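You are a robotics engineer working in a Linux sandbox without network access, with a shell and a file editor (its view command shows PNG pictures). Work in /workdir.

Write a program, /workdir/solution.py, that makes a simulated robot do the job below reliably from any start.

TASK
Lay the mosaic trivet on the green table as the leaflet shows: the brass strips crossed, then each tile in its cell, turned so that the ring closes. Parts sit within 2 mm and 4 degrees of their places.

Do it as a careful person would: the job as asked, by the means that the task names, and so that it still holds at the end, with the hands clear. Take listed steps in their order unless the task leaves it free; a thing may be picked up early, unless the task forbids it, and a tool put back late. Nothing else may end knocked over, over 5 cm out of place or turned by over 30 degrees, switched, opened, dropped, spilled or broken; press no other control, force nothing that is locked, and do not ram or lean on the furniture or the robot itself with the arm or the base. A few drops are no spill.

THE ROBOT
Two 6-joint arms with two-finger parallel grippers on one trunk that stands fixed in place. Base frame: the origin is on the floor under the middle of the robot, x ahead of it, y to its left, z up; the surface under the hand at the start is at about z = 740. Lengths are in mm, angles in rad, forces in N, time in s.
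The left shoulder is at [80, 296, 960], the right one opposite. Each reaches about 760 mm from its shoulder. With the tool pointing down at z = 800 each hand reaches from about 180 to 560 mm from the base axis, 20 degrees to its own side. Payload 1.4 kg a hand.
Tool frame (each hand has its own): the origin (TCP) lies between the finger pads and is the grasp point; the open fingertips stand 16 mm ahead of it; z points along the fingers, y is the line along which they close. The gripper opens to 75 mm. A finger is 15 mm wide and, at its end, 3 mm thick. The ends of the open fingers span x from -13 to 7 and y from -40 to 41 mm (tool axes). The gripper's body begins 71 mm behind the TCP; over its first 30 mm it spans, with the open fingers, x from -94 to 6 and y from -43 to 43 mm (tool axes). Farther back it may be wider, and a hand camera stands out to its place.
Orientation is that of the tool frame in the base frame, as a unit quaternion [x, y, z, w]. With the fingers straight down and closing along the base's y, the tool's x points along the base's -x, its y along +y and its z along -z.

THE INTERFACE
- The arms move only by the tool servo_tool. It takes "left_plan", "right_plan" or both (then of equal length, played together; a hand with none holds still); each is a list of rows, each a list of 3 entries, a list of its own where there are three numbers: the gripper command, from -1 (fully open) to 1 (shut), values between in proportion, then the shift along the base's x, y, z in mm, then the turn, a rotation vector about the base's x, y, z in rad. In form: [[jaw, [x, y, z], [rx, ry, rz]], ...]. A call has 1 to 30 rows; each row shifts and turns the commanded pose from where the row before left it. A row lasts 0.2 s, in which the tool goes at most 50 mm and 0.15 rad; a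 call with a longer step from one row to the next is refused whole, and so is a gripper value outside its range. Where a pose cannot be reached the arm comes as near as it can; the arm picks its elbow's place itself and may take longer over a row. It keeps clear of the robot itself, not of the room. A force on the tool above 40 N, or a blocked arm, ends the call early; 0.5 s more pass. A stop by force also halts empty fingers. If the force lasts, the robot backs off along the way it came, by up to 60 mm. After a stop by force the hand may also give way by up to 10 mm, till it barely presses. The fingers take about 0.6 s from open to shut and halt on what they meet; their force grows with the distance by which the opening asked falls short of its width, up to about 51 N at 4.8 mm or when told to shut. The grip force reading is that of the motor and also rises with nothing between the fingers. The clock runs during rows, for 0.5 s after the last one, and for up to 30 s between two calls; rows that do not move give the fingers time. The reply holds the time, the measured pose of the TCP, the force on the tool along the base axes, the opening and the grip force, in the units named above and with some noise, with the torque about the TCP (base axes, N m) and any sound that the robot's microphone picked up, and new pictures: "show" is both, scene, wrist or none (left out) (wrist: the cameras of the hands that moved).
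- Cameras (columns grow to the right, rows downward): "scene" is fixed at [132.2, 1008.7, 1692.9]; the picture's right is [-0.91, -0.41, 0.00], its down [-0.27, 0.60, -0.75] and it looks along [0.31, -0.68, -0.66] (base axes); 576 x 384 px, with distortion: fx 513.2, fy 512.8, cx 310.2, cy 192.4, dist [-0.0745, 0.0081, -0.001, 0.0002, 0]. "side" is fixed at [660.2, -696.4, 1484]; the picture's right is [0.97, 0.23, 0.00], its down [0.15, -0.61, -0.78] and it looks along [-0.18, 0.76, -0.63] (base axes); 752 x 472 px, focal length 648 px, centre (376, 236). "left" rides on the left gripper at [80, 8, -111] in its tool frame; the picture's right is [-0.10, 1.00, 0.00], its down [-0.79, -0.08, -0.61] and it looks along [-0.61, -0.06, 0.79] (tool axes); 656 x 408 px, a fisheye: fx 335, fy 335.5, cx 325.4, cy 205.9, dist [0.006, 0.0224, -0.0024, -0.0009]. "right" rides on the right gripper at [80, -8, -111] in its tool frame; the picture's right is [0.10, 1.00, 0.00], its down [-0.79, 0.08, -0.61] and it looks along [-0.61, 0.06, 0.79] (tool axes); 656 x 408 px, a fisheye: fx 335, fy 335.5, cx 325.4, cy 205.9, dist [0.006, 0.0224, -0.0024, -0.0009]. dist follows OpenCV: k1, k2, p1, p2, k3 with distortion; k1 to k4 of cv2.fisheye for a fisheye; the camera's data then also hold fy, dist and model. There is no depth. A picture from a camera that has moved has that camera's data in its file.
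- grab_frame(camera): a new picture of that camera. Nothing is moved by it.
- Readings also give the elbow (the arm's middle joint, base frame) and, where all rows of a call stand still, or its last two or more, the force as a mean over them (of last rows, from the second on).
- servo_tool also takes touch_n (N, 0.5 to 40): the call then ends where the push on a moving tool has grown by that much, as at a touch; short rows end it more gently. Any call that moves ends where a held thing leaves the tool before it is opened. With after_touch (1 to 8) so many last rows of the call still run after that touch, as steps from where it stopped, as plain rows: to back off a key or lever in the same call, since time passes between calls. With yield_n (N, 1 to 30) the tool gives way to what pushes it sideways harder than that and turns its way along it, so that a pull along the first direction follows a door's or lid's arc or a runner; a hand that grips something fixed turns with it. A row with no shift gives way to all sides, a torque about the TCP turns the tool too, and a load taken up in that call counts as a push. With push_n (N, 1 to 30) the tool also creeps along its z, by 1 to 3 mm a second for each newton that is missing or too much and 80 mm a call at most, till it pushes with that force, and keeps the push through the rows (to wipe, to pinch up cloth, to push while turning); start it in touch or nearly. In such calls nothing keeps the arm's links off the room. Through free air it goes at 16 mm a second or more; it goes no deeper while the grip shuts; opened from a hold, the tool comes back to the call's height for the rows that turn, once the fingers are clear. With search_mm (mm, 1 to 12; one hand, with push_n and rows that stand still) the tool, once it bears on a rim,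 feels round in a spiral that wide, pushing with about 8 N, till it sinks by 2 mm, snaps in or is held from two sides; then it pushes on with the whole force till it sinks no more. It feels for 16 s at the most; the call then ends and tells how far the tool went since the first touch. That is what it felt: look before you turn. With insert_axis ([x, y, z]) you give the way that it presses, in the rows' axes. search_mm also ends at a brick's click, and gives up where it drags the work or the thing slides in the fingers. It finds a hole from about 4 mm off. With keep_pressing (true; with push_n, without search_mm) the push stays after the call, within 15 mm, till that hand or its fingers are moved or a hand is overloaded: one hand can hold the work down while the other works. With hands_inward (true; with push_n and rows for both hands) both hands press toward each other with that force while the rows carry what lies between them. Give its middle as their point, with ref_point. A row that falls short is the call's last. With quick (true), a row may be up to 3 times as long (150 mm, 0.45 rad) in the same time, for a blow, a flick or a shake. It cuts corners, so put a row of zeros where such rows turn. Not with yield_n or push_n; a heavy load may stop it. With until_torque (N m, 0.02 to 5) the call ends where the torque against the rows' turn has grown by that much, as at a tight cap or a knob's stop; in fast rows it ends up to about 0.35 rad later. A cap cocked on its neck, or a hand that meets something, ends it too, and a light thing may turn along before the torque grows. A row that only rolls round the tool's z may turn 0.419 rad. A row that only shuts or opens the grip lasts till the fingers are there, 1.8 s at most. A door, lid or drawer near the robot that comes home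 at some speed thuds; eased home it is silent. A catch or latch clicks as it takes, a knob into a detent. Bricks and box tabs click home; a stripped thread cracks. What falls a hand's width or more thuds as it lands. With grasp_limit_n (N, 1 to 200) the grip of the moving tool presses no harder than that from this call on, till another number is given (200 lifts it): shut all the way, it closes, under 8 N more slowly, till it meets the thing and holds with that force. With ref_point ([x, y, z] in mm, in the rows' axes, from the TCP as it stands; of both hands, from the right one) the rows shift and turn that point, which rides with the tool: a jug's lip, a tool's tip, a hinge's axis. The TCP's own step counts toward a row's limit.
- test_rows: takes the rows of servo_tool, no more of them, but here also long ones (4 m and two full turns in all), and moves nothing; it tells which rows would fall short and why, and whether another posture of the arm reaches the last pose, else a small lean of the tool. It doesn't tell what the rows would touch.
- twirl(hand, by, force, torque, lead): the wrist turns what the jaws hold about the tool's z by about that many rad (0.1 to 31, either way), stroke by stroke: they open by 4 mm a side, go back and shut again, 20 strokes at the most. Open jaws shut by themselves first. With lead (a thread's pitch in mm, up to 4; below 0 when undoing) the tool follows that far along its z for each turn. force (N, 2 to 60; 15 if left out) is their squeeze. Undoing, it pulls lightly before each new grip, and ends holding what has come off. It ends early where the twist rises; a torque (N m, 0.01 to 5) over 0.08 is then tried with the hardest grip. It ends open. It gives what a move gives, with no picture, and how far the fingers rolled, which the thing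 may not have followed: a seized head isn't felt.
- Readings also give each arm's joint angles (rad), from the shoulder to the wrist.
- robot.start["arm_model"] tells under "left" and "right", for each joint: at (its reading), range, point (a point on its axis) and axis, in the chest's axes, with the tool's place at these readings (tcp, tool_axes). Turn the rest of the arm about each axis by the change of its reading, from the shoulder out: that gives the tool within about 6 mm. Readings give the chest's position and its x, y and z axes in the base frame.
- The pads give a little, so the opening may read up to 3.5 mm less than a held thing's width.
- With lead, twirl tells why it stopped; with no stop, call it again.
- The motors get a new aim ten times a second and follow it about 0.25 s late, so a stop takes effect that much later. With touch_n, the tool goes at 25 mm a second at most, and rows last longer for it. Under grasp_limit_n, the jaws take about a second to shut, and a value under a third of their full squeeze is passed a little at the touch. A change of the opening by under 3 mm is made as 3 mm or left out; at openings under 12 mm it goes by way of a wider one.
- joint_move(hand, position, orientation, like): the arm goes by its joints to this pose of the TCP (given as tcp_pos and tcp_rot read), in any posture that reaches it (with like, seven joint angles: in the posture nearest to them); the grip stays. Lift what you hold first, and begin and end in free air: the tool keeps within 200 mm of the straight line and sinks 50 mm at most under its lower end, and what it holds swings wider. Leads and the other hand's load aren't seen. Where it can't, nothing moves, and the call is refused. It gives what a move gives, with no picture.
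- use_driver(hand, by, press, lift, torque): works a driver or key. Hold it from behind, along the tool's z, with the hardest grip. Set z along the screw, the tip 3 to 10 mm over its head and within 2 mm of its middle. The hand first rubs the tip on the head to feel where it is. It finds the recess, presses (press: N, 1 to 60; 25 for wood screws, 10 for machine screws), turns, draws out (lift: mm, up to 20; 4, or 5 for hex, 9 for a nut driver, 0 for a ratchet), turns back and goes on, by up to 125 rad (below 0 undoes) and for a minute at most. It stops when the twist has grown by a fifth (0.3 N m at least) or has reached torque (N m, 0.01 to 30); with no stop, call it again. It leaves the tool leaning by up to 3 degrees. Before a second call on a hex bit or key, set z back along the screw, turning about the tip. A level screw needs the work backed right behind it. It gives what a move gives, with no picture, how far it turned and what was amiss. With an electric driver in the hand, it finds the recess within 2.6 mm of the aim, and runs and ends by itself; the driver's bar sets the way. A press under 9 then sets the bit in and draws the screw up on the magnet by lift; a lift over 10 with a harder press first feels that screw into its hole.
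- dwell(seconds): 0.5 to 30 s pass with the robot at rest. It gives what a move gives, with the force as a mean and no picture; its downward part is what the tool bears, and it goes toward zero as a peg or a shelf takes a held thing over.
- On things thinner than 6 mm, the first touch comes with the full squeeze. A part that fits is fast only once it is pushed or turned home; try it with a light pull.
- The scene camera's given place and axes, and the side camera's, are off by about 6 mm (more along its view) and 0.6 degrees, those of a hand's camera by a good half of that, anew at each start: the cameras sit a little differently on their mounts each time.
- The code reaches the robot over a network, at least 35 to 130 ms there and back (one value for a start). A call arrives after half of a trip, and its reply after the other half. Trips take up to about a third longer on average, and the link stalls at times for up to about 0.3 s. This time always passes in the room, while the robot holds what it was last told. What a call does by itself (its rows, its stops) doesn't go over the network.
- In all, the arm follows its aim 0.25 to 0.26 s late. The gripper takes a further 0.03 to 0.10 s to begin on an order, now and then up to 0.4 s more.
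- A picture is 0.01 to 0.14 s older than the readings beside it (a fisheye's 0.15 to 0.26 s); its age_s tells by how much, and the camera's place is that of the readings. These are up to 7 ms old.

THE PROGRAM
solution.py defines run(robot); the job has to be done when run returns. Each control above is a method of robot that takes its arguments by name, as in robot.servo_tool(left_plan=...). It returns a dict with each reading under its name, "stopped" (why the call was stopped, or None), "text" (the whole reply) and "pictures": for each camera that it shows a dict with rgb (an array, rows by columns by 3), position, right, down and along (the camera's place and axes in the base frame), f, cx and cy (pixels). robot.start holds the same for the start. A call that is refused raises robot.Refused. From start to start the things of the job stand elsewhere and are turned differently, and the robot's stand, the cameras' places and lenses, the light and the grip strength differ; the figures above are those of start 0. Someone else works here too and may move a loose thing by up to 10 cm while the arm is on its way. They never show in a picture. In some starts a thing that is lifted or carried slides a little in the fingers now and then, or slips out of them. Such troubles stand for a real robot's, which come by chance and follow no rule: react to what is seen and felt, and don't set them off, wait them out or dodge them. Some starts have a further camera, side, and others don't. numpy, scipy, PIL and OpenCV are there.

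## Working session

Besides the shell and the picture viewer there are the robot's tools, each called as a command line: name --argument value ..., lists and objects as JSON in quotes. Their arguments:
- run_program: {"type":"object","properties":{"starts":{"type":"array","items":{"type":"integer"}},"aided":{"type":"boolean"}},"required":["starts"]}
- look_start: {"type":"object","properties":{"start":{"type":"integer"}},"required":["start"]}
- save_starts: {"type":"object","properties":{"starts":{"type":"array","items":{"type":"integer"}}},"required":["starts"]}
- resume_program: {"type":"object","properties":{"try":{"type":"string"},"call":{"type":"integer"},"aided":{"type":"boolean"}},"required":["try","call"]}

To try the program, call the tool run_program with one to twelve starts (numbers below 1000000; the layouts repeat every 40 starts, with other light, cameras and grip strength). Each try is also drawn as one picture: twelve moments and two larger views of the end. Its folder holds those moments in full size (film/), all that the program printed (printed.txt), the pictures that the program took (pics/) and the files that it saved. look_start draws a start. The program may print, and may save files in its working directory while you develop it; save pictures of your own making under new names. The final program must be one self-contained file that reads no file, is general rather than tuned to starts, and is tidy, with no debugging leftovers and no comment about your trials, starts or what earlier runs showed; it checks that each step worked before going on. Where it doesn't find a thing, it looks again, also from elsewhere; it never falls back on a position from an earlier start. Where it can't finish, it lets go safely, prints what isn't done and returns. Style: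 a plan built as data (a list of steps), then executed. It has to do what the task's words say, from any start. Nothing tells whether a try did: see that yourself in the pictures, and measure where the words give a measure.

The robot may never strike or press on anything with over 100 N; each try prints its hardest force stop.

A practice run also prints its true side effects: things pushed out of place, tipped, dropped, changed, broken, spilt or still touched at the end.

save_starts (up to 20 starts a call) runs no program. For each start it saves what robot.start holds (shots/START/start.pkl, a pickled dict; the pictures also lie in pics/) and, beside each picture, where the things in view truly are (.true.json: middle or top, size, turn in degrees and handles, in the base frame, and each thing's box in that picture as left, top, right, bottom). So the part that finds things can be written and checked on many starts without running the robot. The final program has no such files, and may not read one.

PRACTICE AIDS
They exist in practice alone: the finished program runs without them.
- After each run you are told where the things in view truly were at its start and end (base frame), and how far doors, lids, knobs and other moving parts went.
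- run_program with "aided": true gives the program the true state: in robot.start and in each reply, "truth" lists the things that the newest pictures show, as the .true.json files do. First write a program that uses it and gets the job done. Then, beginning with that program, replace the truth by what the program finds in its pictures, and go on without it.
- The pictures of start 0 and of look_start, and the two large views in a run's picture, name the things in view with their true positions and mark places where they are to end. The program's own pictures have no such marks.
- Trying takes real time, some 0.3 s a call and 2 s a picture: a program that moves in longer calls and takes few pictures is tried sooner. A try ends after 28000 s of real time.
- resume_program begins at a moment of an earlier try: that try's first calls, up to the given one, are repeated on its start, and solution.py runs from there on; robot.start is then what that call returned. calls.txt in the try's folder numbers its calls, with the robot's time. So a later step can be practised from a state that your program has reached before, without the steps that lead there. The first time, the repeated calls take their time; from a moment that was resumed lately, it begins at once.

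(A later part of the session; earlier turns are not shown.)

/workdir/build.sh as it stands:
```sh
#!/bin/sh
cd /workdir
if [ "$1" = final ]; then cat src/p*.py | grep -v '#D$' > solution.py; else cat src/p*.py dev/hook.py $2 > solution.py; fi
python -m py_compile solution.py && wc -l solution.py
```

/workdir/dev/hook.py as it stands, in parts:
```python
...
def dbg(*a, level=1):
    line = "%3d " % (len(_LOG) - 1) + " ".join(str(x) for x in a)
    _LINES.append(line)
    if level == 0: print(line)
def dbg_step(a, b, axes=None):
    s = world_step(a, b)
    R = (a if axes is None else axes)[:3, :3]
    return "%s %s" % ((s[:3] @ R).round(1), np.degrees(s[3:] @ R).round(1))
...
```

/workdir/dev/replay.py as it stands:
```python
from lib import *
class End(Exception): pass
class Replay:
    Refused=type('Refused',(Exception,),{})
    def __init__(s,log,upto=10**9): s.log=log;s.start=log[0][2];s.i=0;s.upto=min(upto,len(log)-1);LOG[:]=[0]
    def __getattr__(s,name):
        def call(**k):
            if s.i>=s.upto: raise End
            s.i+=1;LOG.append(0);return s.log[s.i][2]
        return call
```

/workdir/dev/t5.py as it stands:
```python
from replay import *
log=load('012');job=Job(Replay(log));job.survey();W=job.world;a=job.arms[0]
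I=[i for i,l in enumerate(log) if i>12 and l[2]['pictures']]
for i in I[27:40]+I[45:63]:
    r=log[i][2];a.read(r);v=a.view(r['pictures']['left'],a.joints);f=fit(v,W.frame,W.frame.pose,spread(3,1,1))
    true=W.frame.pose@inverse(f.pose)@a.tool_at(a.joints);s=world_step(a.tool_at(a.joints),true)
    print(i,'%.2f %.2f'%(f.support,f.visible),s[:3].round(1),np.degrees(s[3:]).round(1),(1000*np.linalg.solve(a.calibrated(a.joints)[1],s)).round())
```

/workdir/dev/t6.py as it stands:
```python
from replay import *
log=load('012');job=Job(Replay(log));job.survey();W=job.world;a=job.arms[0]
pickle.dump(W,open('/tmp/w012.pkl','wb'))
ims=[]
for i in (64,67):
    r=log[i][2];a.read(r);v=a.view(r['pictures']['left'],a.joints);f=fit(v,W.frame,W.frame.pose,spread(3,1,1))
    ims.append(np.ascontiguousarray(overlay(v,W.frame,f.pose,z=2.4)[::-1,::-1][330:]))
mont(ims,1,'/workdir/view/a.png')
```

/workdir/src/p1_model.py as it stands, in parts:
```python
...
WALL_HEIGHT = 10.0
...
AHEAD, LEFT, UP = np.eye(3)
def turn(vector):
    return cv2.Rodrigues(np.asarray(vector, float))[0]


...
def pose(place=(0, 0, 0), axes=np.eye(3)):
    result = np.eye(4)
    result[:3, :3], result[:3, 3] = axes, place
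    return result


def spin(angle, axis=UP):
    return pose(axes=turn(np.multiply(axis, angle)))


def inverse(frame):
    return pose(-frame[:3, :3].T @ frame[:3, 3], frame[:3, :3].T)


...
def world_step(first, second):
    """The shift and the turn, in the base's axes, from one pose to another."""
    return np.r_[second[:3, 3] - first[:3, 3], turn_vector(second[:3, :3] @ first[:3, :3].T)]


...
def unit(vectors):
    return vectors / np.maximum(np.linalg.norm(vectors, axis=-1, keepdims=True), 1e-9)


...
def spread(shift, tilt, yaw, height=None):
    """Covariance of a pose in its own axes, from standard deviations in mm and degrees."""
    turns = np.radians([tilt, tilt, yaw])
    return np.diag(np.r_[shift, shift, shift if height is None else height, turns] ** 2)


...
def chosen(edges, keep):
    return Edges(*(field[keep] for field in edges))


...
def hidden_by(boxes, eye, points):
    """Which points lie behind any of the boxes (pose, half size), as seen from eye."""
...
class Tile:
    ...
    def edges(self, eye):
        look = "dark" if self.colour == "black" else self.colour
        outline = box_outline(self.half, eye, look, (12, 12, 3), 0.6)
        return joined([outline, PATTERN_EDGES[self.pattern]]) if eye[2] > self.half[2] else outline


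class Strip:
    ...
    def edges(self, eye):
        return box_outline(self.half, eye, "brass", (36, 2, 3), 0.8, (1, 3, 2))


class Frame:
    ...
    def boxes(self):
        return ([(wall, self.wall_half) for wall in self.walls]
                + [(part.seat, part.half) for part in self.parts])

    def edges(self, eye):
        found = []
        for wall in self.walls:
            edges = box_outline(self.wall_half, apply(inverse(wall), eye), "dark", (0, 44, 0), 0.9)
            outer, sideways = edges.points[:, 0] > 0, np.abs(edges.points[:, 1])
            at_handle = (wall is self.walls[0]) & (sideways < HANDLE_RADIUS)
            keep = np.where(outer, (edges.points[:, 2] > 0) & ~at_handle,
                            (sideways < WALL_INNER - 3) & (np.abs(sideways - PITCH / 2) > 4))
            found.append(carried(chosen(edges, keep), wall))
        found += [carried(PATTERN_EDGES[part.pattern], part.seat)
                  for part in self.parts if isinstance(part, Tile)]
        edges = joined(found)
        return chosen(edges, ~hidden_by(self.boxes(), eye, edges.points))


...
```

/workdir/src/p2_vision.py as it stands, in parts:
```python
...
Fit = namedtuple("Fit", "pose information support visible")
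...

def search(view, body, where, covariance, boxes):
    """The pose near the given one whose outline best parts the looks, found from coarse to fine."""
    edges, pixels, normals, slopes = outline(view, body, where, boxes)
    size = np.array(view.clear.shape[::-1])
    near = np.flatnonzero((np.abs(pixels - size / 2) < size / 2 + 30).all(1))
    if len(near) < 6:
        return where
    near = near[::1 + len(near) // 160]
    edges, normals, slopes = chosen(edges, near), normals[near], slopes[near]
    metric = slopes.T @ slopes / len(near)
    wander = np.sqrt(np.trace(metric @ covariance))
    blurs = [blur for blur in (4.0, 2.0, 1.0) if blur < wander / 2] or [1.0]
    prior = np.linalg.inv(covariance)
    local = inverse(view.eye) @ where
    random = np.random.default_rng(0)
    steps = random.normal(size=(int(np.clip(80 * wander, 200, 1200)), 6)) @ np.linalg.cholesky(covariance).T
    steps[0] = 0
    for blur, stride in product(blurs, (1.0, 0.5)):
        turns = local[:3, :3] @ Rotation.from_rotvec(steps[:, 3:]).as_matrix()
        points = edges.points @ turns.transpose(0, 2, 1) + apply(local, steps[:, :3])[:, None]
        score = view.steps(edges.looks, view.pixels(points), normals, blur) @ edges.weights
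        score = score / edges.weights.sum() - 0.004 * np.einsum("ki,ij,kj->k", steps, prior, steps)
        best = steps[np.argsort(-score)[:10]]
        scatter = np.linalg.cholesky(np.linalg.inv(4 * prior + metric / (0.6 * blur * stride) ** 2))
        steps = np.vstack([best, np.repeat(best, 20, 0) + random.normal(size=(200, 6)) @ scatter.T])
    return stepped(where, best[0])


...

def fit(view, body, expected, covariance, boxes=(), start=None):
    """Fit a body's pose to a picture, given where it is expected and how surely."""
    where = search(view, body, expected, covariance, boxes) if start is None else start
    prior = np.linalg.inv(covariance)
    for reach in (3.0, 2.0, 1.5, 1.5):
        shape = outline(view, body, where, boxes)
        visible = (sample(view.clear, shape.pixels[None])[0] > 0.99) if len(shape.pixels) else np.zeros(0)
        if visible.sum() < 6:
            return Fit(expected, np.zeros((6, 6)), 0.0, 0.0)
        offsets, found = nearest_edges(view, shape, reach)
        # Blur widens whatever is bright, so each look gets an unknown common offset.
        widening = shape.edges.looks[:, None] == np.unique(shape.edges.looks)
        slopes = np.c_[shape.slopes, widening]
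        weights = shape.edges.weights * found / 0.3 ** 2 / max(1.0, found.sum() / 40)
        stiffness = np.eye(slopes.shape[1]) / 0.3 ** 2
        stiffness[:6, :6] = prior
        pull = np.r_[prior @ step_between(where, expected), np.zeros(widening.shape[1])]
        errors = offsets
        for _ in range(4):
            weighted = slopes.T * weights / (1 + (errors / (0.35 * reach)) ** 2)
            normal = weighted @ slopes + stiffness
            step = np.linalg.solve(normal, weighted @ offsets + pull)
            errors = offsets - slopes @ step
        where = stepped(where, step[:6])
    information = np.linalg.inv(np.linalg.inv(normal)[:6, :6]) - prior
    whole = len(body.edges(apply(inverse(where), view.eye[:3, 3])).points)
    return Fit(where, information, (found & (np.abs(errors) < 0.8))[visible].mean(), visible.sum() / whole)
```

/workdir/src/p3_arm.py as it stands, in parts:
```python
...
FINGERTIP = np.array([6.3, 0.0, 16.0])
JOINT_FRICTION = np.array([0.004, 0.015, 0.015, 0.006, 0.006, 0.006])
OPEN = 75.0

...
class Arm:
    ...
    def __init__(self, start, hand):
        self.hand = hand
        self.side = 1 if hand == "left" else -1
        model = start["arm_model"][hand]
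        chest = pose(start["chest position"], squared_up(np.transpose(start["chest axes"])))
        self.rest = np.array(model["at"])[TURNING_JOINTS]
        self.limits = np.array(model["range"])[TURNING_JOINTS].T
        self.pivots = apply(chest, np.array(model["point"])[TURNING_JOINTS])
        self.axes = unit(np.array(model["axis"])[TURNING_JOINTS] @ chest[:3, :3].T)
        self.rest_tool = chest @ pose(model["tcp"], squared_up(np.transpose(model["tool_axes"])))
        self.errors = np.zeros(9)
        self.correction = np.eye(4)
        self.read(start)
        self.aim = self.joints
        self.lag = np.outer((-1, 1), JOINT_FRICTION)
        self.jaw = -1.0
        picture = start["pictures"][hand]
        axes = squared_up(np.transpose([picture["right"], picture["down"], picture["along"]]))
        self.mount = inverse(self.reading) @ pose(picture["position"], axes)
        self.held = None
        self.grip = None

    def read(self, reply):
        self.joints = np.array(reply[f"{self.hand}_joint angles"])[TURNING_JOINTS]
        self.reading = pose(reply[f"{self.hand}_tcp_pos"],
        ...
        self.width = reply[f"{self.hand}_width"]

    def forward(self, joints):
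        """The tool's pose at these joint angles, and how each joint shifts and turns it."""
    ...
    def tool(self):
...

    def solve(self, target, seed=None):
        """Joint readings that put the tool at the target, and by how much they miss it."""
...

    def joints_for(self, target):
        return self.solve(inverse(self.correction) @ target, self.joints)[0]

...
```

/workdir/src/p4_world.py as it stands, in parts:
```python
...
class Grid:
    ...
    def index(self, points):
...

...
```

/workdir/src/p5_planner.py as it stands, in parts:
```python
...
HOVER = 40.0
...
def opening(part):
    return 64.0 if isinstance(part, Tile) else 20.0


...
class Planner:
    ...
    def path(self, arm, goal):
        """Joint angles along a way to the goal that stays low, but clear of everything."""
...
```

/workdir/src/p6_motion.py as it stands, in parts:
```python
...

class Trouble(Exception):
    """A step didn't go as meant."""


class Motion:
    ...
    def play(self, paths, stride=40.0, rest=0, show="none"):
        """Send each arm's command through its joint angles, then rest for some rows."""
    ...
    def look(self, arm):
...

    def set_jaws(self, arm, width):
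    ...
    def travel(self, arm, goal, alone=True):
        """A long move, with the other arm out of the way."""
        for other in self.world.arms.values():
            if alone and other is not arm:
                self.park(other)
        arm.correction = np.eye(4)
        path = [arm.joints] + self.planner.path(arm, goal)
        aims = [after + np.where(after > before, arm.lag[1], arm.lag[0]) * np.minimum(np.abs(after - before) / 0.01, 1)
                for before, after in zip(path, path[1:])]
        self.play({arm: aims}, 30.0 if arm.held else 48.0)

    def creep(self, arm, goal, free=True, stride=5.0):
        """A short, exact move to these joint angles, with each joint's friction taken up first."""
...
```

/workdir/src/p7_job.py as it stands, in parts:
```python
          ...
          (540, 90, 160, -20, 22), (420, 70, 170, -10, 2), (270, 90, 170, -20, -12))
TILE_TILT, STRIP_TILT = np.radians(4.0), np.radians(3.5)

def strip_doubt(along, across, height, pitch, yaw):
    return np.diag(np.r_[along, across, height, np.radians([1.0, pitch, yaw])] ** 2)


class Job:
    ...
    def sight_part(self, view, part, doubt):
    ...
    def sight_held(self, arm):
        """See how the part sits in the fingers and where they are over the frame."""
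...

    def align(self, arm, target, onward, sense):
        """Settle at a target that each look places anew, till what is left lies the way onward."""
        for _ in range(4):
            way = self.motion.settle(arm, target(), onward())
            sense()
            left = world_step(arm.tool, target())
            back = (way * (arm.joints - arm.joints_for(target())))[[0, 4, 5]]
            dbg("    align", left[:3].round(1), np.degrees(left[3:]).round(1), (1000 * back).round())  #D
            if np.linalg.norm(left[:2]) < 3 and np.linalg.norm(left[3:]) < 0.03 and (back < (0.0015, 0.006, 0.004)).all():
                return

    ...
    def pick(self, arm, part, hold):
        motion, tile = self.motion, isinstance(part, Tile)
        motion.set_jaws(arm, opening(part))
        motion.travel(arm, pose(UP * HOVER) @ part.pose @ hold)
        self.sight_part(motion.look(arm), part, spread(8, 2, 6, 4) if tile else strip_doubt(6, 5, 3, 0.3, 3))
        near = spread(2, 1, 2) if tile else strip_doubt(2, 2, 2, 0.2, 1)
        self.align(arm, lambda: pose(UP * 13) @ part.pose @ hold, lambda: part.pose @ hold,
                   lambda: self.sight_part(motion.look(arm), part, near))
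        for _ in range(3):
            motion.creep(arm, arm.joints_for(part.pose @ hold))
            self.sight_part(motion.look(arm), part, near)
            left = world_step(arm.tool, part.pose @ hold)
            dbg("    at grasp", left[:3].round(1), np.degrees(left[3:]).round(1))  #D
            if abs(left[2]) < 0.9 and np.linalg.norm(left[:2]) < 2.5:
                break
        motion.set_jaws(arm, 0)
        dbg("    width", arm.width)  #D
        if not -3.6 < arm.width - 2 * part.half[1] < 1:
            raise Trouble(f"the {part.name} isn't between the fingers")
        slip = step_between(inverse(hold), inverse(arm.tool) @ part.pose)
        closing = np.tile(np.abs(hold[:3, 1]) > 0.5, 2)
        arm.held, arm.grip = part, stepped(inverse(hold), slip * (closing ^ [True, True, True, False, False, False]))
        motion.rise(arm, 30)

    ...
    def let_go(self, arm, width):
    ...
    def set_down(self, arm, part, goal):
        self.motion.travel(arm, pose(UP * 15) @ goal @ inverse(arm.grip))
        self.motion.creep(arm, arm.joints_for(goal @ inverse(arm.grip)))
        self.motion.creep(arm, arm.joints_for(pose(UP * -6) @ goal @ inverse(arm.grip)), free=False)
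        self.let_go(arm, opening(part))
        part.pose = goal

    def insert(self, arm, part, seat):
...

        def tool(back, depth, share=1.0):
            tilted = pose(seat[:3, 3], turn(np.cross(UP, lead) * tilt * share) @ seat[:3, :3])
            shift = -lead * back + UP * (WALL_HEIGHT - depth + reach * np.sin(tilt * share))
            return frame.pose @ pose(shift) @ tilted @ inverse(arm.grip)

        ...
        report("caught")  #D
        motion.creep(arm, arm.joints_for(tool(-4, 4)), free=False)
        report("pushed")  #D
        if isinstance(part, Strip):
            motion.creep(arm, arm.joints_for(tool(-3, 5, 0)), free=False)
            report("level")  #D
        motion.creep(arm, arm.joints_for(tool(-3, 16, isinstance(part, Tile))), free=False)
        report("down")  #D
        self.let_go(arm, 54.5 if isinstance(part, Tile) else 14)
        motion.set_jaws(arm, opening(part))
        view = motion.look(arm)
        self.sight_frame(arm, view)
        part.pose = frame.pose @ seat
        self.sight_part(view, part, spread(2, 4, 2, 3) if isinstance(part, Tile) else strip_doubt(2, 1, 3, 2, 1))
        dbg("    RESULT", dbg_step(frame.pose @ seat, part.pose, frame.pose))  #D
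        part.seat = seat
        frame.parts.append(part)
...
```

View /workdir/view/a.png

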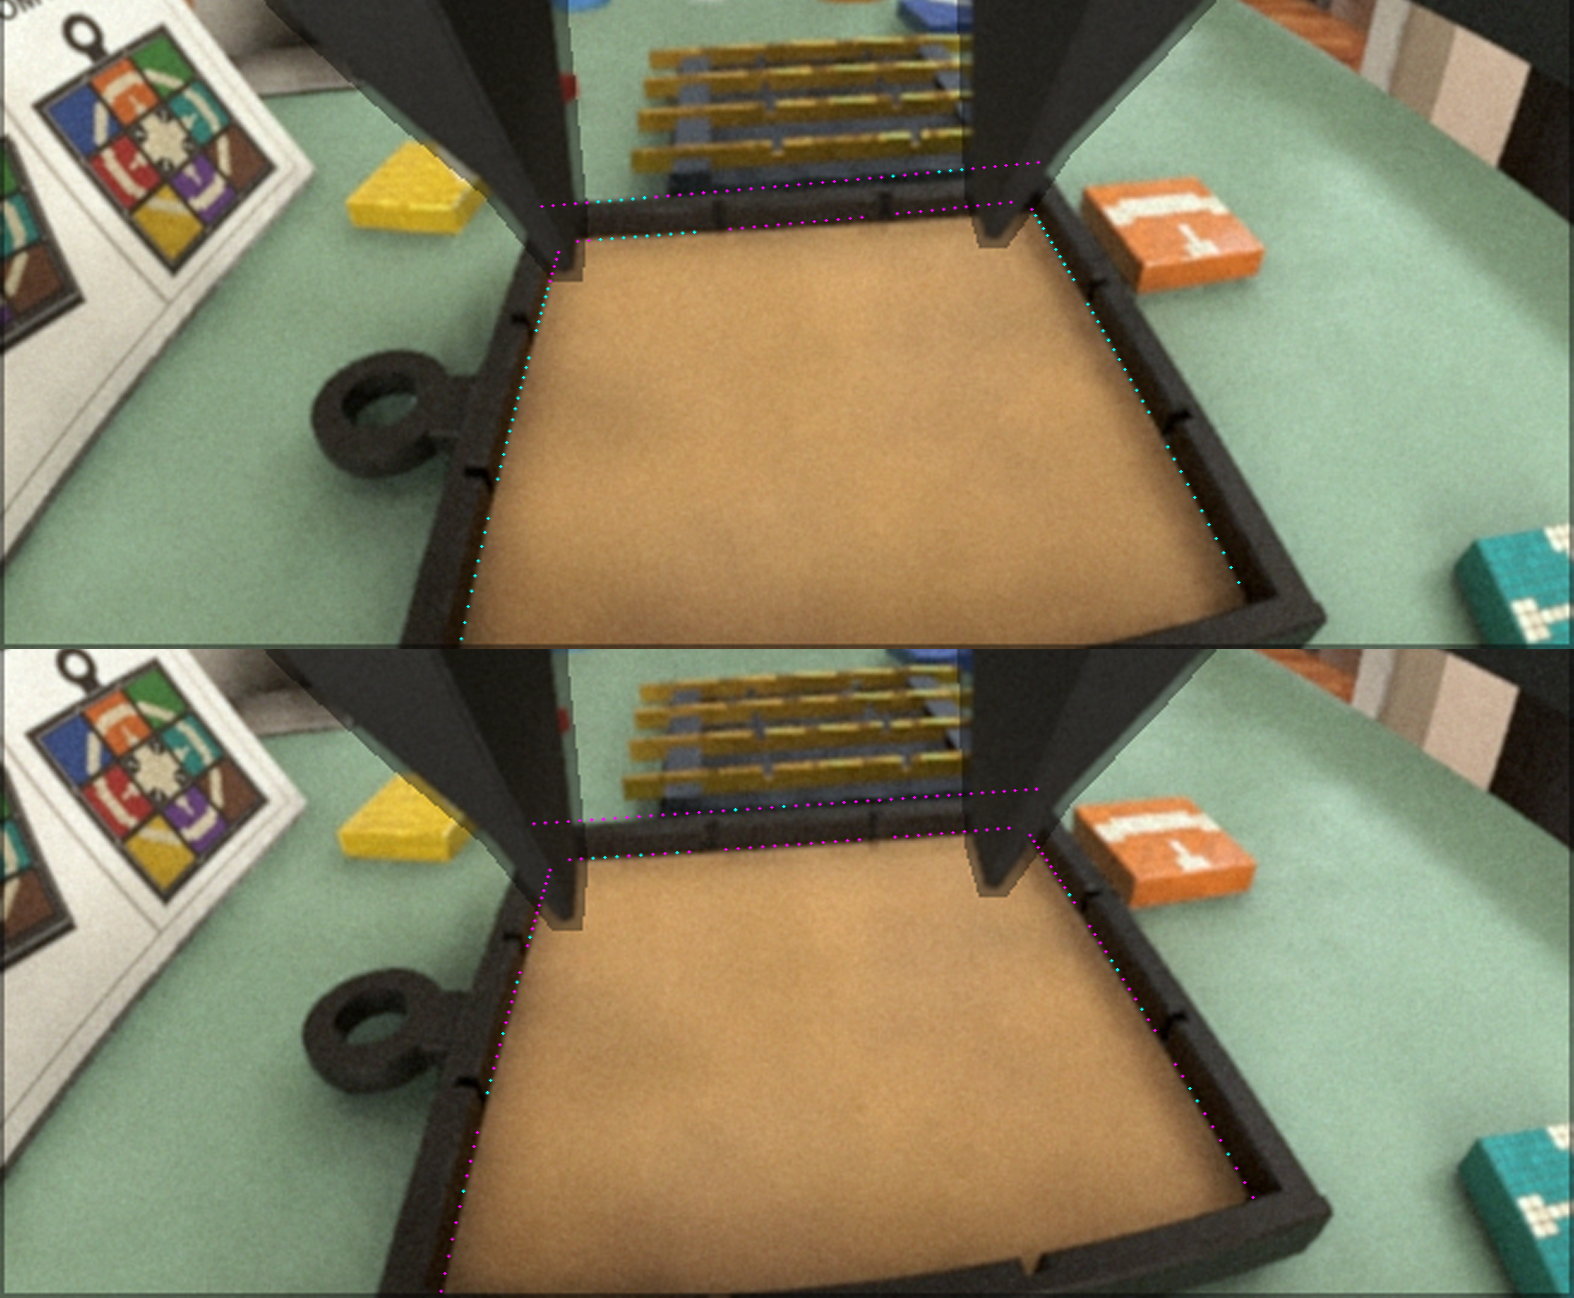

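```bash
cd /workdir; python - <<'E'
p='src/p1_model.py';s=open(p).read()
s=s.replace('''        return chosen(edges, ~hidden_by(self.boxes(), eye, edges.points))''','''        cores = [(wall, self.wall_half - 0.95) for wall in self.walls]
        return chosen(edges, ~hidden_by(cores + self.boxes()[4:], eye, edges.points))''')
open(p,'w').write(s)
E
cd dev; python t5.py | sed -n '2,4p;14,31p'; python t6.py
```

```text
43 0.99 0.73 [-2.8 -0.3 -1.1] [ 0.3  0.1 -0.1] [ 4. -6. 14. -5.  5.  2.]
44 0.99 0.73 [-2.8 -1.2 -0.2] [ 0.2 -0.  -0.1] [ 6. -8. 14. -6.  4.  3.]
45 0.94 0.81 [-3.3 -1.  -0.8] [ 0.3  0.  -0.1] [ 6. -7. 15. -5.  5.  3.]
61 0.80 0.77 [-1.  -0.6 -1.9] [ 0.2  0.2 -0.1] [3. 3. 0. 1. 3. 1.]
62 0.81 0.78 [-1.   0.2 -1.4] [ 0.2  0.2 -0. ] [1. 2. 1. 1. 2. 0.]
63 0.81 0.76 [-0.6 -0.5 -0.6] [ 0.2  0.  -0. ] [ 2.  0.  2. -1.  3.  1.]
64 0.79 0.76 [-1.2  0.3 -1.9] [ 0.3  0.3 -0. ] [1. 2. 3. 1. 3. 0.]
65 0.80 0.76 [-0.8 -0.8 -1.2] [ 0.1  0.1 -0.1] [ 3.  2.  1.  0.  2. -0.]
66 0.80 0.76 [-1.5 -0.9 -1. ] [ 0.2  0.1 -0.2] [ 3. -2.  8. -3.  2.  0.]
67 0.82 0.79 [-1.4 -0.6 -1.4] [ 0.2  0.2 -0.1] [3. 1. 3. 1. 3. 0.]
68 0.77 0.78 [-0.9  0.1 -0.6] [0.1 0.  0.1] [ 1. -4.  9. -5.  2.  2.]
69 0.70 0.79 [-2.5  3.4 -0.3] [ 0.  -0.8  0.1] [ -3. -39.  75. -48.   4.  -3.]
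70 0.78 0.76 [-1.6 -0.5 -1.2] [ 0.2  0.3 -0.1] [2. 0. 4. 1. 1. 1.]
71 0.81 0.78 [-1.4 -1.2 -0.6] [ 0.2  0.  -0.1] [ 4. -3.  8. -4.  3.  2.]
72 0.81 0.78 [-1.1 -0.9 -0.9] [ 0.1  0.1 -0.1] [3. 0. 2. 0. 2. 0.]
73 0.70 0.77 [-3.2  3.2 -0.9] [ 0.1 -0.9  0. ] [ -2. -44.  85. -56.   6.  -3.]
74 0.81 0.75 [-0.9 -0.8 -0.6] [ 0.2  0.1 -0.1] [ 3. -1.  4. -2.  3.  1.]
75 0.81 0.77 [-1.8 -0.6 -1.5] [ 0.2  0.2 -0. ] [ 3. -2.  9. -3.  3.  2.]
76 0.82 0.77 [-1.8 -1.  -1.5] [ 0.2  0.2 -0.1] [ 3. -1.  7. -2.  2.  1.]
77 0.79 0.78 [-0.7  0.2 -1.1] [ 0.2  0.1 -0. ] [1. 1. 2. 0. 2. 0.]
78 0.82 0.76 [-1.1 -0.3 -1.1] [ 0.3  0.1 -0.1] [ 2.  0.  3.  1.  4. -0.]
```

View /workdir/view/a.png

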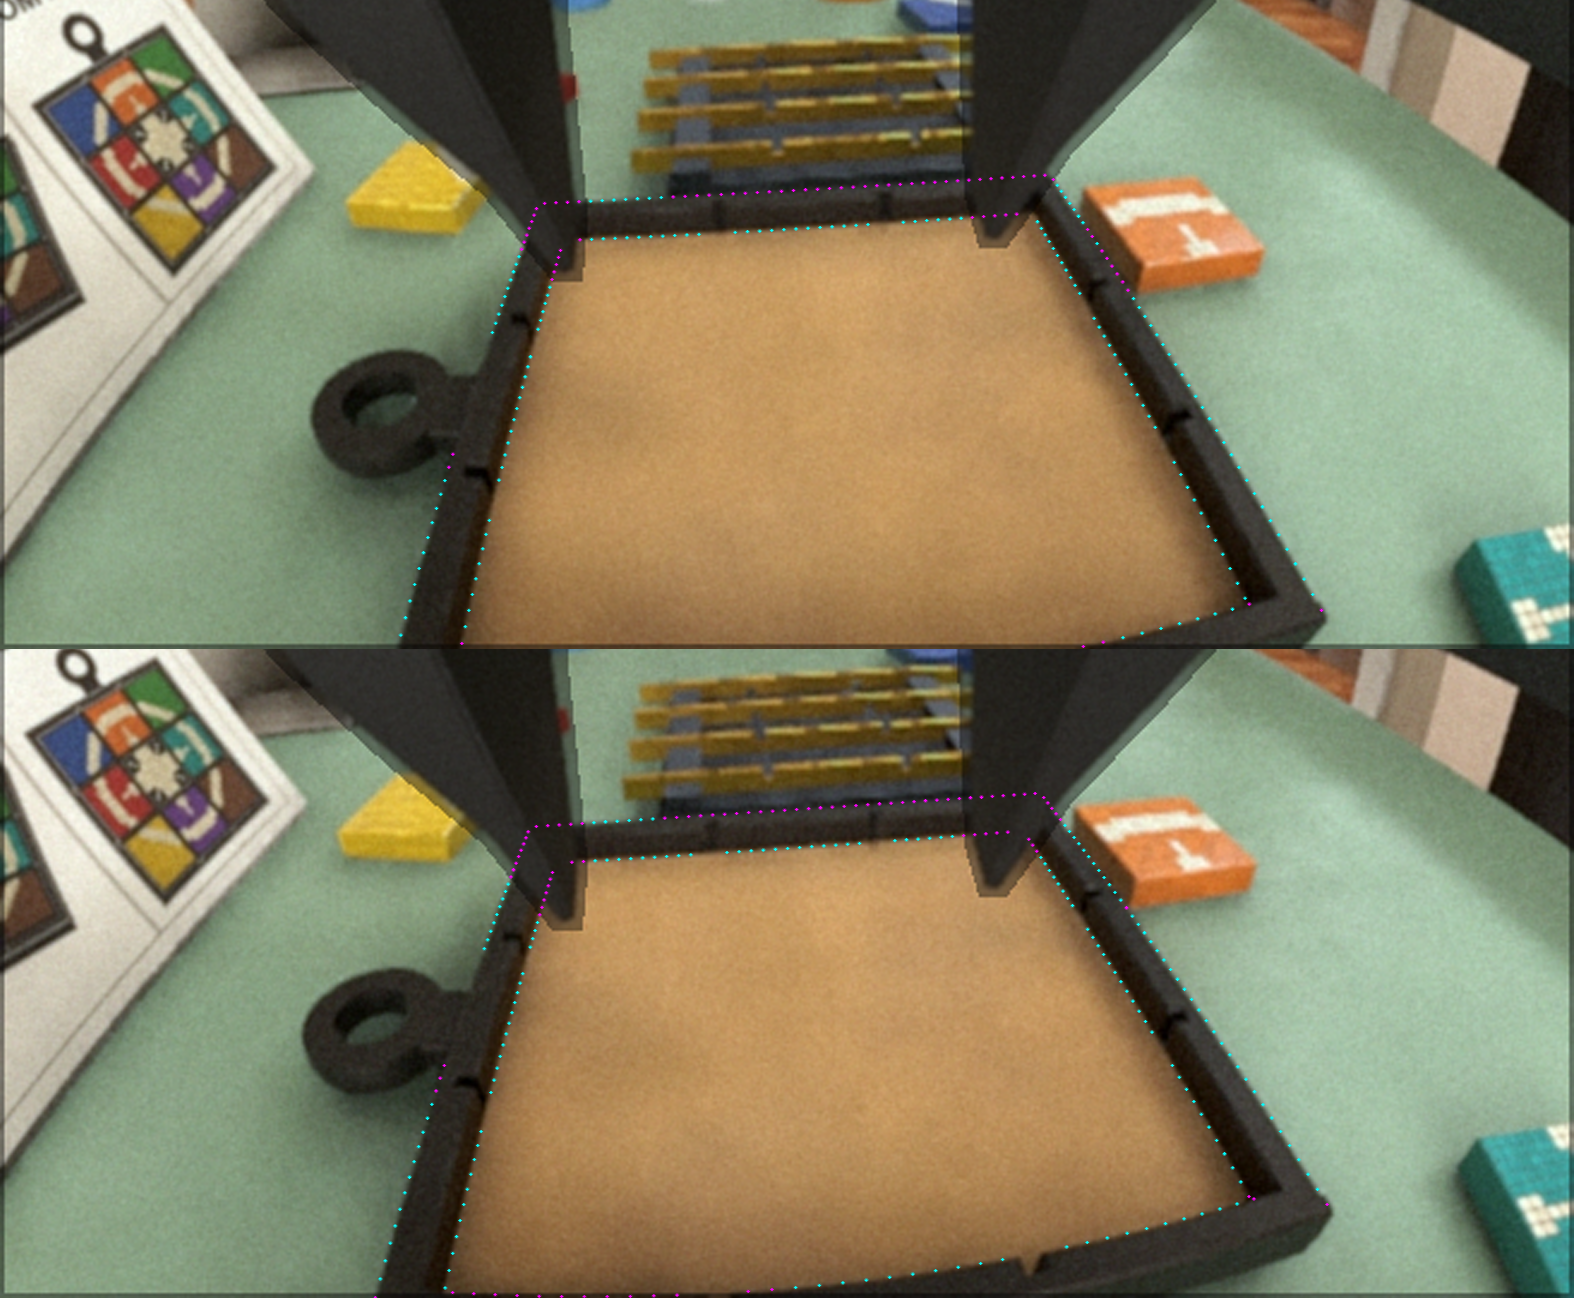

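```bash
cd /workdir; python - <<'E'
p='src/p2_vision.py';s=open(p).read()
s=s.replace('''def fit(view, body, expected, covariance, boxes=(), start=None):
    """Fit a body's pose to a picture, given where it is expected and how surely."""
    where = search(view, body, expected, covariance, boxes) if start is None else start
    prior''','''def refined(view, body, where, expected, covariance, boxes):
    """The fit that the nearest edges lead to from the given pose."""
    prior''')
s=s.rstrip('\n')+'''


def fit(view, body, expected, covariance, boxes=()):
    """Fit a body's pose to a picture, given where it is expected and how surely."""
    best = Fit(expected, np.zeros((6, 6)), 0.0, 0.0)
    for seed in range(3):
        where = search(view, body, expected, covariance, boxes, np.random.default_rng(seed))
        seen = refined(view, body, where, expected, covariance, boxes)
        best = max(best, seen, key=lambda other: other.support * other.visible ** 0.3)
        if not 0.35 < best.support < 0.93:
            break
    return best
'''
s=s.replace("def search(view, body, where, covariance, boxes):","def search(view, body, where, covariance, boxes, random):").replace("    random = np.random.default_rng(0)\n","")
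open(p,'w').write(s)

p='src/p3_arm.py';s=open(p).read()
s=s.replace("JOINT_FRICTION = np.array([0.004, 0.015, 0.015, 0.006, 0.006, 0.006])\n","")
s=s.replace("self.lag = np.outer((-1, 1), JOINT_FRICTION)","self.sag = np.zeros(6)")
s=s.replace('''    def joints_for(self, target):
        return self.solve(inverse(self.correction) @ target, self.joints)[0]''','''    def joints_for(self, target):
        return self.solve(inverse(self.correction) @ target, self.joints)[0]''')
open(p,'w').write(s)

p='src/p6_motion.py';s=open(p).read()
a=s.index('        path = [arm.joints] + self.planner')
s=s[:a]+'''        self.play({arm: [joints + arm.sag for joints in self.planner.path(arm, goal)]}, 30.0 if arm.held else 48.0)

    def glide(self, arm, targets, stride=3.0):
        """Go through nearby poses with a tremor, dying away at the end, that keeps the joints from sticking."""
        aims, last = [], arm.aim
        for goal in (arm.joints_for(target) + arm.sag for target in targets):
            step = world_step(arm.forward(last)[0], arm.forward(goal)[0])
            count = int(np.linalg.norm(step * (1, 1, 1, 100, 100, 100)) / stride) + 1
            aims += [last + (goal - last) * (row + 1) / count for row in range(count)]
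            last = goal
        sizes = np.r_[np.ones(len(aims)), np.linspace(1, 0, 13)]
        aims += [last] * 13
        self.play({arm: [aim + TREMOR * size * (-1) ** row for row, (aim, size) in enumerate(zip(aims, sizes))]})
        dbg("      glide", (1000 * (arm.joints + arm.sag - last)).round(), world_step(targets[-1], arm.tool)[:3].round(1), (1000 * arm.sag).round(), level=2)  #D

    def settle(self, arm, target, within=1.0, stride=5.0):
        """Come to rest at a pose in free air, learning how far the joints hang behind their command."""
        for _ in range(4):
            self.glide(arm, [target], stride)
            arm.sag = np.clip(arm.sag + 0.6 * (arm.joints_for(target) - arm.joints), -0.06, 0.06)
            left = world_step(arm.tool, target)
            if np.linalg.norm(left * (1, 1, 0.7, 60, 60, 60)) < within:
                break

    def relax(self, arm):
        """Stop pushing."""
        self.play({arm: [arm.joints + arm.sag]}, 10.0)

    def rise(self, arm, height):
        """Go straight up."""
        goal = arm.joints_for(pose(UP * height) @ arm.tool)
        friction = np.sign(goal - arm.joints) * np.minimum(np.abs(goal - arm.joints), 0.45 * np.abs(TREMOR))
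        self.play({arm: [arm.joints + arm.sag + friction, goal + arm.sag + friction]}, 8.0)
'''
s=s.replace('''class Trouble(Exception):''','''# A swing of each joint's command that just overcomes its friction.
TREMOR = np.array([0.011, 0.027, -0.020, 0.013, 0.014, 0.015])


class Trouble(Exception):''')
open(p,'w').write(s)

p='src/p5_planner.py';s=open(p).read()
s=s.replace("else 20.0","else 26.0")
open(p,'w').write(s)

p='src/p7_job.py';s=open(p).read()
a=s.index('    def align(self');b=s.index('        motion.set_jaws(arm, 0)')
s=s[:a]+'''    def align(self, arm, target, sense, within):
        """Settle at a target that each look places anew."""
        for _ in range(4):
            self.motion.settle(arm, target(), within)
            sense()
            left = world_step(arm.tool, target())
            dbg("    align", left[:3].round(1), np.degrees(left[3:]).round(1))  #D
            if np.linalg.norm(left * (1, 1, 0.7, 60, 60, 60)) < within + 0.5:
                return

    # ---- picking up

    def pick(self, arm, part, hold):
        motion, tile = self.motion, isinstance(part, Tile)
        motion.set_jaws(arm, opening(part))
        grasp = part.pose @ hold
        motion.travel(arm, pose(UP * HOVER + unit(grasp[:3, 0] * (1, 1, 0)) * (0 if tile else 35)) @ grasp)
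        self.sight_part(motion.look(arm), part, spread(8, 2, 6, 4) if tile else strip_doubt(6, 5, 3, 0.1, 3))
        near = spread(2, 1, 2) if tile else strip_doubt(2, 2, 0.5, 0.1, 1)
        motion.settle(arm, pose(UP * 14) @ part.pose @ hold, 4.0, 10.0)
        self.align(arm, lambda: part.pose @ hold, lambda: self.sight_part(motion.look(arm), part, near), 1.2)
'''+s[b:]
s=s.replace("np.radians([1.0, pitch, yaw])","np.radians([0.1, pitch, yaw])")
s=s.replace('''        self.motion.creep(arm, arm.joints_for(goal @ inverse(arm.grip)))
        self.motion.creep(arm, arm.joints_for(pose(UP * -6) @ goal @ inverse(arm.grip)), free=False)
''','''        self.motion.settle(arm, pose(UP * 9) @ goal @ inverse(arm.grip), 3.0)
        self.motion.glide(arm, [pose(UP * -5) @ goal @ inverse(arm.grip)])
''')
a=s.index('        def tool(back');b=s.index('        self.let_go(arm, 54.5')
s=s[:a]+'''        def tool(back, depth, share=1.0, aside=0.0, swing=0.0):
            tilted = pose(seat[:3, 3], turn(np.cross(UP, lead) * tilt * share) @ seat[:3, :3])
            corner = pose(seat[:3, 3] + lead * part.half[0])
            shift = -lead * back + np.cross(UP, lead) * aside + UP * (WALL_HEIGHT - depth + reach * np.sin(tilt * share))
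            return (frame.pose @ pose(shift) @ corner @ spin(np.radians(swing)) @ inverse(corner) @ tilted
                    @ inverse(arm.grip))

        back = 2.5 if isinstance(part, Tile) else 2.0
        motion.travel(arm, tool(back, -20))
        self.sight_held(arm)
        self.align(arm, lambda: tool(back, -6), lambda: self.sight_held(arm), 1.2)
        report = lambda name: (self.sight_held(arm), dbg("   ", name, dbg_step(frame.pose @ seat, arm.tool @ arm.grip, frame.pose), lead))  #D
        if isinstance(part, Tile):
            motion.glide(arm, [tool(back, 4.5)])
            report("caught")  #D
            motion.glide(arm, [tool(-4, 5.5)])
            report("pushed")  #D
            motion.glide(arm, [tool(-3, 15)])
        else:
            motion.glide(arm, [tool(back, 5), tool(back, 5, aside=2), tool(back, 5, aside=-2), tool(back, 5)], 2.0)
            report("caught")  #D
            motion.glide(arm, [tool(-4, 5)])
            report("pushed")  #D
            motion.glide(arm, [tool(-3, 5, 0), tool(-3, 5, 0, swing=0.9), tool(-3, 5, 0, swing=-0.9), tool(-3, 5, 0)], 2.0)
            report("level")  #D
            motion.glide(arm, [tool(-1, 16, 0)])
        report("down")  #D
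'''+s[b:]
s=s.replace("TILE_TILT, STRIP_TILT = np.radians(4.0), np.radians(3.5)","TILE_TILT, STRIP_TILT = np.radians(4.5), np.radians(3.5)")
open(p,'w').write(s)
E
./build.sh
```

```text
1498 solution.py
```

run_program --starts '[0]'

```text
start 0: the program ran to its end; ended at 148 s after 56 calls; force stops 0; side effects: none; picture: runs/013_start0/film.png
truly, at the start (base frame, mm): brass strip middle [508.0, -23.0, 753.0], turned 1.0 degrees; brass strip middle [509.0, -59.0, 753.0], turned 1.0 degrees; brass strip middle [510.0, -95.0, 753.0], turned 1.0 degrees; brass strip middle [510.0, -131.0, 753.0], turned 1.0 degrees; blue mosaic tile middle [422.0, -195.0, 746.0], turned -80.0 degrees; orange mosaic tile middle [400.0, 41.0, 746.0], turned -178.0 degrees; green mosaic tile middle [649.0, 255.0, 746.0], turned 33.0 degrees; red mosaic tile middle [663.0, -105.0, 746.0], turned -116.0 degrees; black mosaic tile middle [453.0, 336.0, 746.0], turned -44.0 degrees; teal mosaic tile middle [364.0, 220.0, 746.0], turned 168.0 degrees; yellow mosaic tile middle [677.0, -22.0, 746.0], turned 170.0 degrees; purple mosaic tile middle [654.0, 413.0, 746.0], turned 131.0 degrees; brown mosaic tile middle [545.0, 398.0, 746.0], turned 56.0 degrees; amber carafe middle [470.0, -280.0, 774.0], turned -90.0 degrees; walnut ring middle [510.0, -404.0, 745.0], turned -86.0 degrees; trivet frame middle [555.0, 110.0, 751.0], turned -90.0 degrees
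truly, at the end (base frame, mm): brass strip middle [563.0, 114.0, 762.0], turned -89.0 degrees; brass strip middle [509.0, -58.0, 753.0], turned 1.0 degrees; brass strip middle [509.0, -94.0, 753.0], turned 1.0 degrees; brass strip middle [510.0, -130.0, 753.0], turned 1.0 degrees; blue mosaic tile middle [422.0, -195.0, 746.0], turned -80.0 degrees; orange mosaic tile middle [400.0, 41.0, 746.0], turned -178.0 degrees; green mosaic tile middle [649.0, 255.0, 746.0], turned 33.0 degrees; red mosaic tile middle [663.0, -105.0, 746.0], turned -116.0 degrees; black mosaic tile middle [453.0, 336.0, 746.0], turned -44.0 degrees; teal mosaic tile middle [364.0, 220.0, 746.0], turned 168.0 degrees; yellow mosaic tile middle [677.0, -22.0, 746.0], turned 170.0 degrees; purple mosaic tile middle [654.0, 413.0, 746.0], turned 131.0 degrees; brown mosaic tile middle [545.0, 398.0, 746.0], turned 56.0 degrees; trivet frame middle [555.0, 110.0, 751.0], turned -90.0 degrees; strip holder middle [509.0, -76.0, 747.0], turned -89.0 degrees; amber carafe middle [470.0, -280.0, 774.0], turned -90.0 degrees
turn self.lay(strip, [seat, seat @ spin(np.pi)])
           ~~~~~~~~^^^^^^^^^^^^^^^^^^^^^^^^^^^^^^^^^^^
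  File "solution.py", line 1422, in lay
    return self.insert(move.arm, part, inverse(frame) @ move.goal)
           ~~~~~~~~~~~^^^^^^^^^^^^^^^^^^^^^^^^^^^^^^^^^^^^^^^^^^^^
  File "solution.py", line 1406, in insert
    self.sight_part(view, part, spread(2, 4, 2, 3) if isinstance(part, Tile) else strip_doubt(2, 1, 3, 2, 1))
    ~~~~~~~~~~~~~~~^^^^^^^^^^^^^^^^^^^^^^^^^^^^^^^^^^^^^^^^^^^^^^^^^^^^^^^^^^^^^^^^^^^^^^^^^^^^^^^^^^^^^^^^^^
  File "solution.py", line 1281, in sight_part
    raise Trouble(f"the {part.name} isn't where it was")
<run_path>.Trouble: the brass strip isn't where it was

calls 57 pictures 29 cpu 21
```

```bash
cd /workdir; cat > tr.sh <<'E'
#!/bin/sh
# tr.sh run from to [grep -v pattern]
d=$(ls -d /workdir/runs/$1* | tail -1)
awk -v a=${2:-0} -v b=${3:-9999} '$1+0>=a && $1+0<=b && $1 ~ /^[0-9]+$/' $d/trace.txt | grep -Ev "${4:-zzzz}" | sed 's/  */ /g; s/\. / /g; s/\.\]/]/g; s/\[ /[/g' | cut -c1-200
E
chmod +x tr.sh; ./tr.sh 013 13 99; python dev/pics.py 013 38 40 42 44 z=1.3 c=2 crop=60,100,600,408
```

```text
 16 side sup 0.88 vis 1.00 notch 1.61 [497 -24.1 755.1] [-0.2 -1 ]
 16 move brass strip left cost 0.5 True lean 28 from [497 -24] to [542 108]
 18 part sup 0.84 vis 1.00 [0.5 -3 0.4] [-0 -0 -0]
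 19 glide [-2 -1 -15 11 -2 -2] [2 -0.9 4.3] [0 0 0 0 0 0]
 20 glide [-2 -0 9 -4 5 1] [-0.5 2.6 -2.3] [1 0 9 -7 1 1]
 21 glide [2 2 -5 5 -4 1] [-1.1 -1.6 0.1] [2 1 4 -5 -2 1]
 22 glide [0 6 -3 8 -1 -2] [-1.8 1.1 -2.7] [1 -1 7 -8 1 0]
 23 glide [4 6 2 -9 1 -0] [-1 -2 -3.1] [1 -4 9 -13 2 2]
 24 part sup 0.73 vis 1.00 [1.3 1.1 -0.1] [-0 -0 0.3]
 24 align [1.4 2.4 2 ] [0.1 0.1 0.4]
 25 glide [0 -5 -4 7 0 -1] [0.3 -0.4 3.3] [-2 -8 7 -7 1 2]
 26 glide [0 0 -6 7 0 1] [0.2 -0.3 1.3] [-2 -5 10 -12 1 2]
 27 part sup 0.82 vis 1.00 [-0.2 0.4 -0.9] [0 0.1 0.4]
 27 align [-0.3 0.6 -2.2] [0 0.1 0.3]
 28 glide [1 -6 7 -6 3 1] [-0.1 -0.4 1.2] [-2 -5 14 -16 1 1]
 29 part sup 0.68 vis 1.00 [0.4 -1.2 -0.5] [-0 0 -0.2]
 29 align [0.5 -0.8 -1.7] [0.1 0.3 -0.2]
 30 width 1.7
 33 held sup 0.97 vis 0.39 [0.3 -0.3 0 ] [-0 0 -0.3]
 33 frame sup 0.92 vis 0.88 chi 2.0
 34 glide [-3 -3 16 -9 5 2] [-1.1 2.8 -2.7] [-3 -1 9 -12 -0 0]
 35 glide [-0 4 4 -3 0 -0] [-0.8 0.3 -2.9] [-1 0 -0 -7 -4 -1]
 36 glide [-0 1 -10 5 0 -0] [1.7 -0.3 2.2] [-1 -2 -2 -4 -4 -0]
 37 glide [-0 -1 18 -19 -2 -1] [-0.3 -0.1 -3.7] [-1 -3 4 -7 -4 -0]
 38 held sup 0.81 vis 0.39 [0.2 0 -0.1] [-0 -0 0.1]
 38 frame sup 0.90 vis 0.90 chi 1.1
 38 align [0.3 -1.3 4.4] [0.2 0.1 -0.1]
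 39 glide [-1 -2 -8 6 0 4] [1.2 0.3 3 ] [-1 -2 -7 4 -3 1]
 40 glide [-1 -2 -3 8 0 -3] [-0.3 0.8 1.6] [-0 -1 -2 1 -3 -1]
 41 glide [1 -2 11 -12 -1 2] [-0.2 -0.5 -1.7] [0 0 0 -4 -3 1]
 42 glide [1 0 3 -1 6 2] [-0.5 0.7 -1.2] [-0 1 -6 3 -3 -0]
 43 held sup 0.91 vis 0.39 [-0.3 -0.1 0 ] [-0 0.1 -0.1]
 43 frame sup 0.89 vis 0.91 chi 0.3
 43 align [-0.4 -0.7 -0 ] [-0.4 0.1 0 ]
 44 glide [1 2 -9 6 -2 3] [0.5 -0.9 1.3] [-0 1 -8 4 -6 -2]
 45 held sup 0.75 vis 0.39 [0.1 -0 0 ] [0 0 0]
 45 frame sup 0.89 vis 0.89 chi 0.7
 45 caught [-0.3 -2.9 10.8] [-3.5 0.2 0.1] [0 1 -0]
 46 glide [4 6 4 -10 -9 -1] [-1 -3.3 -3.6] [-0 1 -8 4 -6 -2]
 47 held sup 0.73 vis 0.37 [2.5 0.2 0 ] [-0 0 0.2]
 47 frame sup 0.89 vis 0.88 chi 0.3
 47 pushed [-0.8 -3 7.4] [-4 0.1 -0.2] [0 1 -0]
 48 glide [-1 6 -22 8 -1 -3] [3.6 -0.6 2.9] [-0 1 -8 4 -6 -2]
 49 held sup 0.88 vis 0.39 [-2.2 -0.2 -0 ] [0 -0 -0.1]
 49 frame sup 0.88 vis 0.86 chi 0.2
 49 level [4.1 4.6 8.3] [-0.2 -0.6 -0.3] [0 1 -0]
 50 glide [-2 -14 -14 9 4 -1] [5.2 0.6 10.6] [-0 1 -8 4 -6 -2]
 51 held sup 0.77 vis 0.38 [1.5 0.2 0 ] [0 0 0.5]
 51 frame sup 0.87 vis 0.85 chi 0.2
 51 down [6.1 0.9 5 ] [0 -1.2 0.7] [0 1 -0]
 56 frame sup 0.87 vis 0.82 chi 0.3
 56 part sup 0.44 vis 0.83 [-0 3.6 -4.8] [-0 0.4 2.1]
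```

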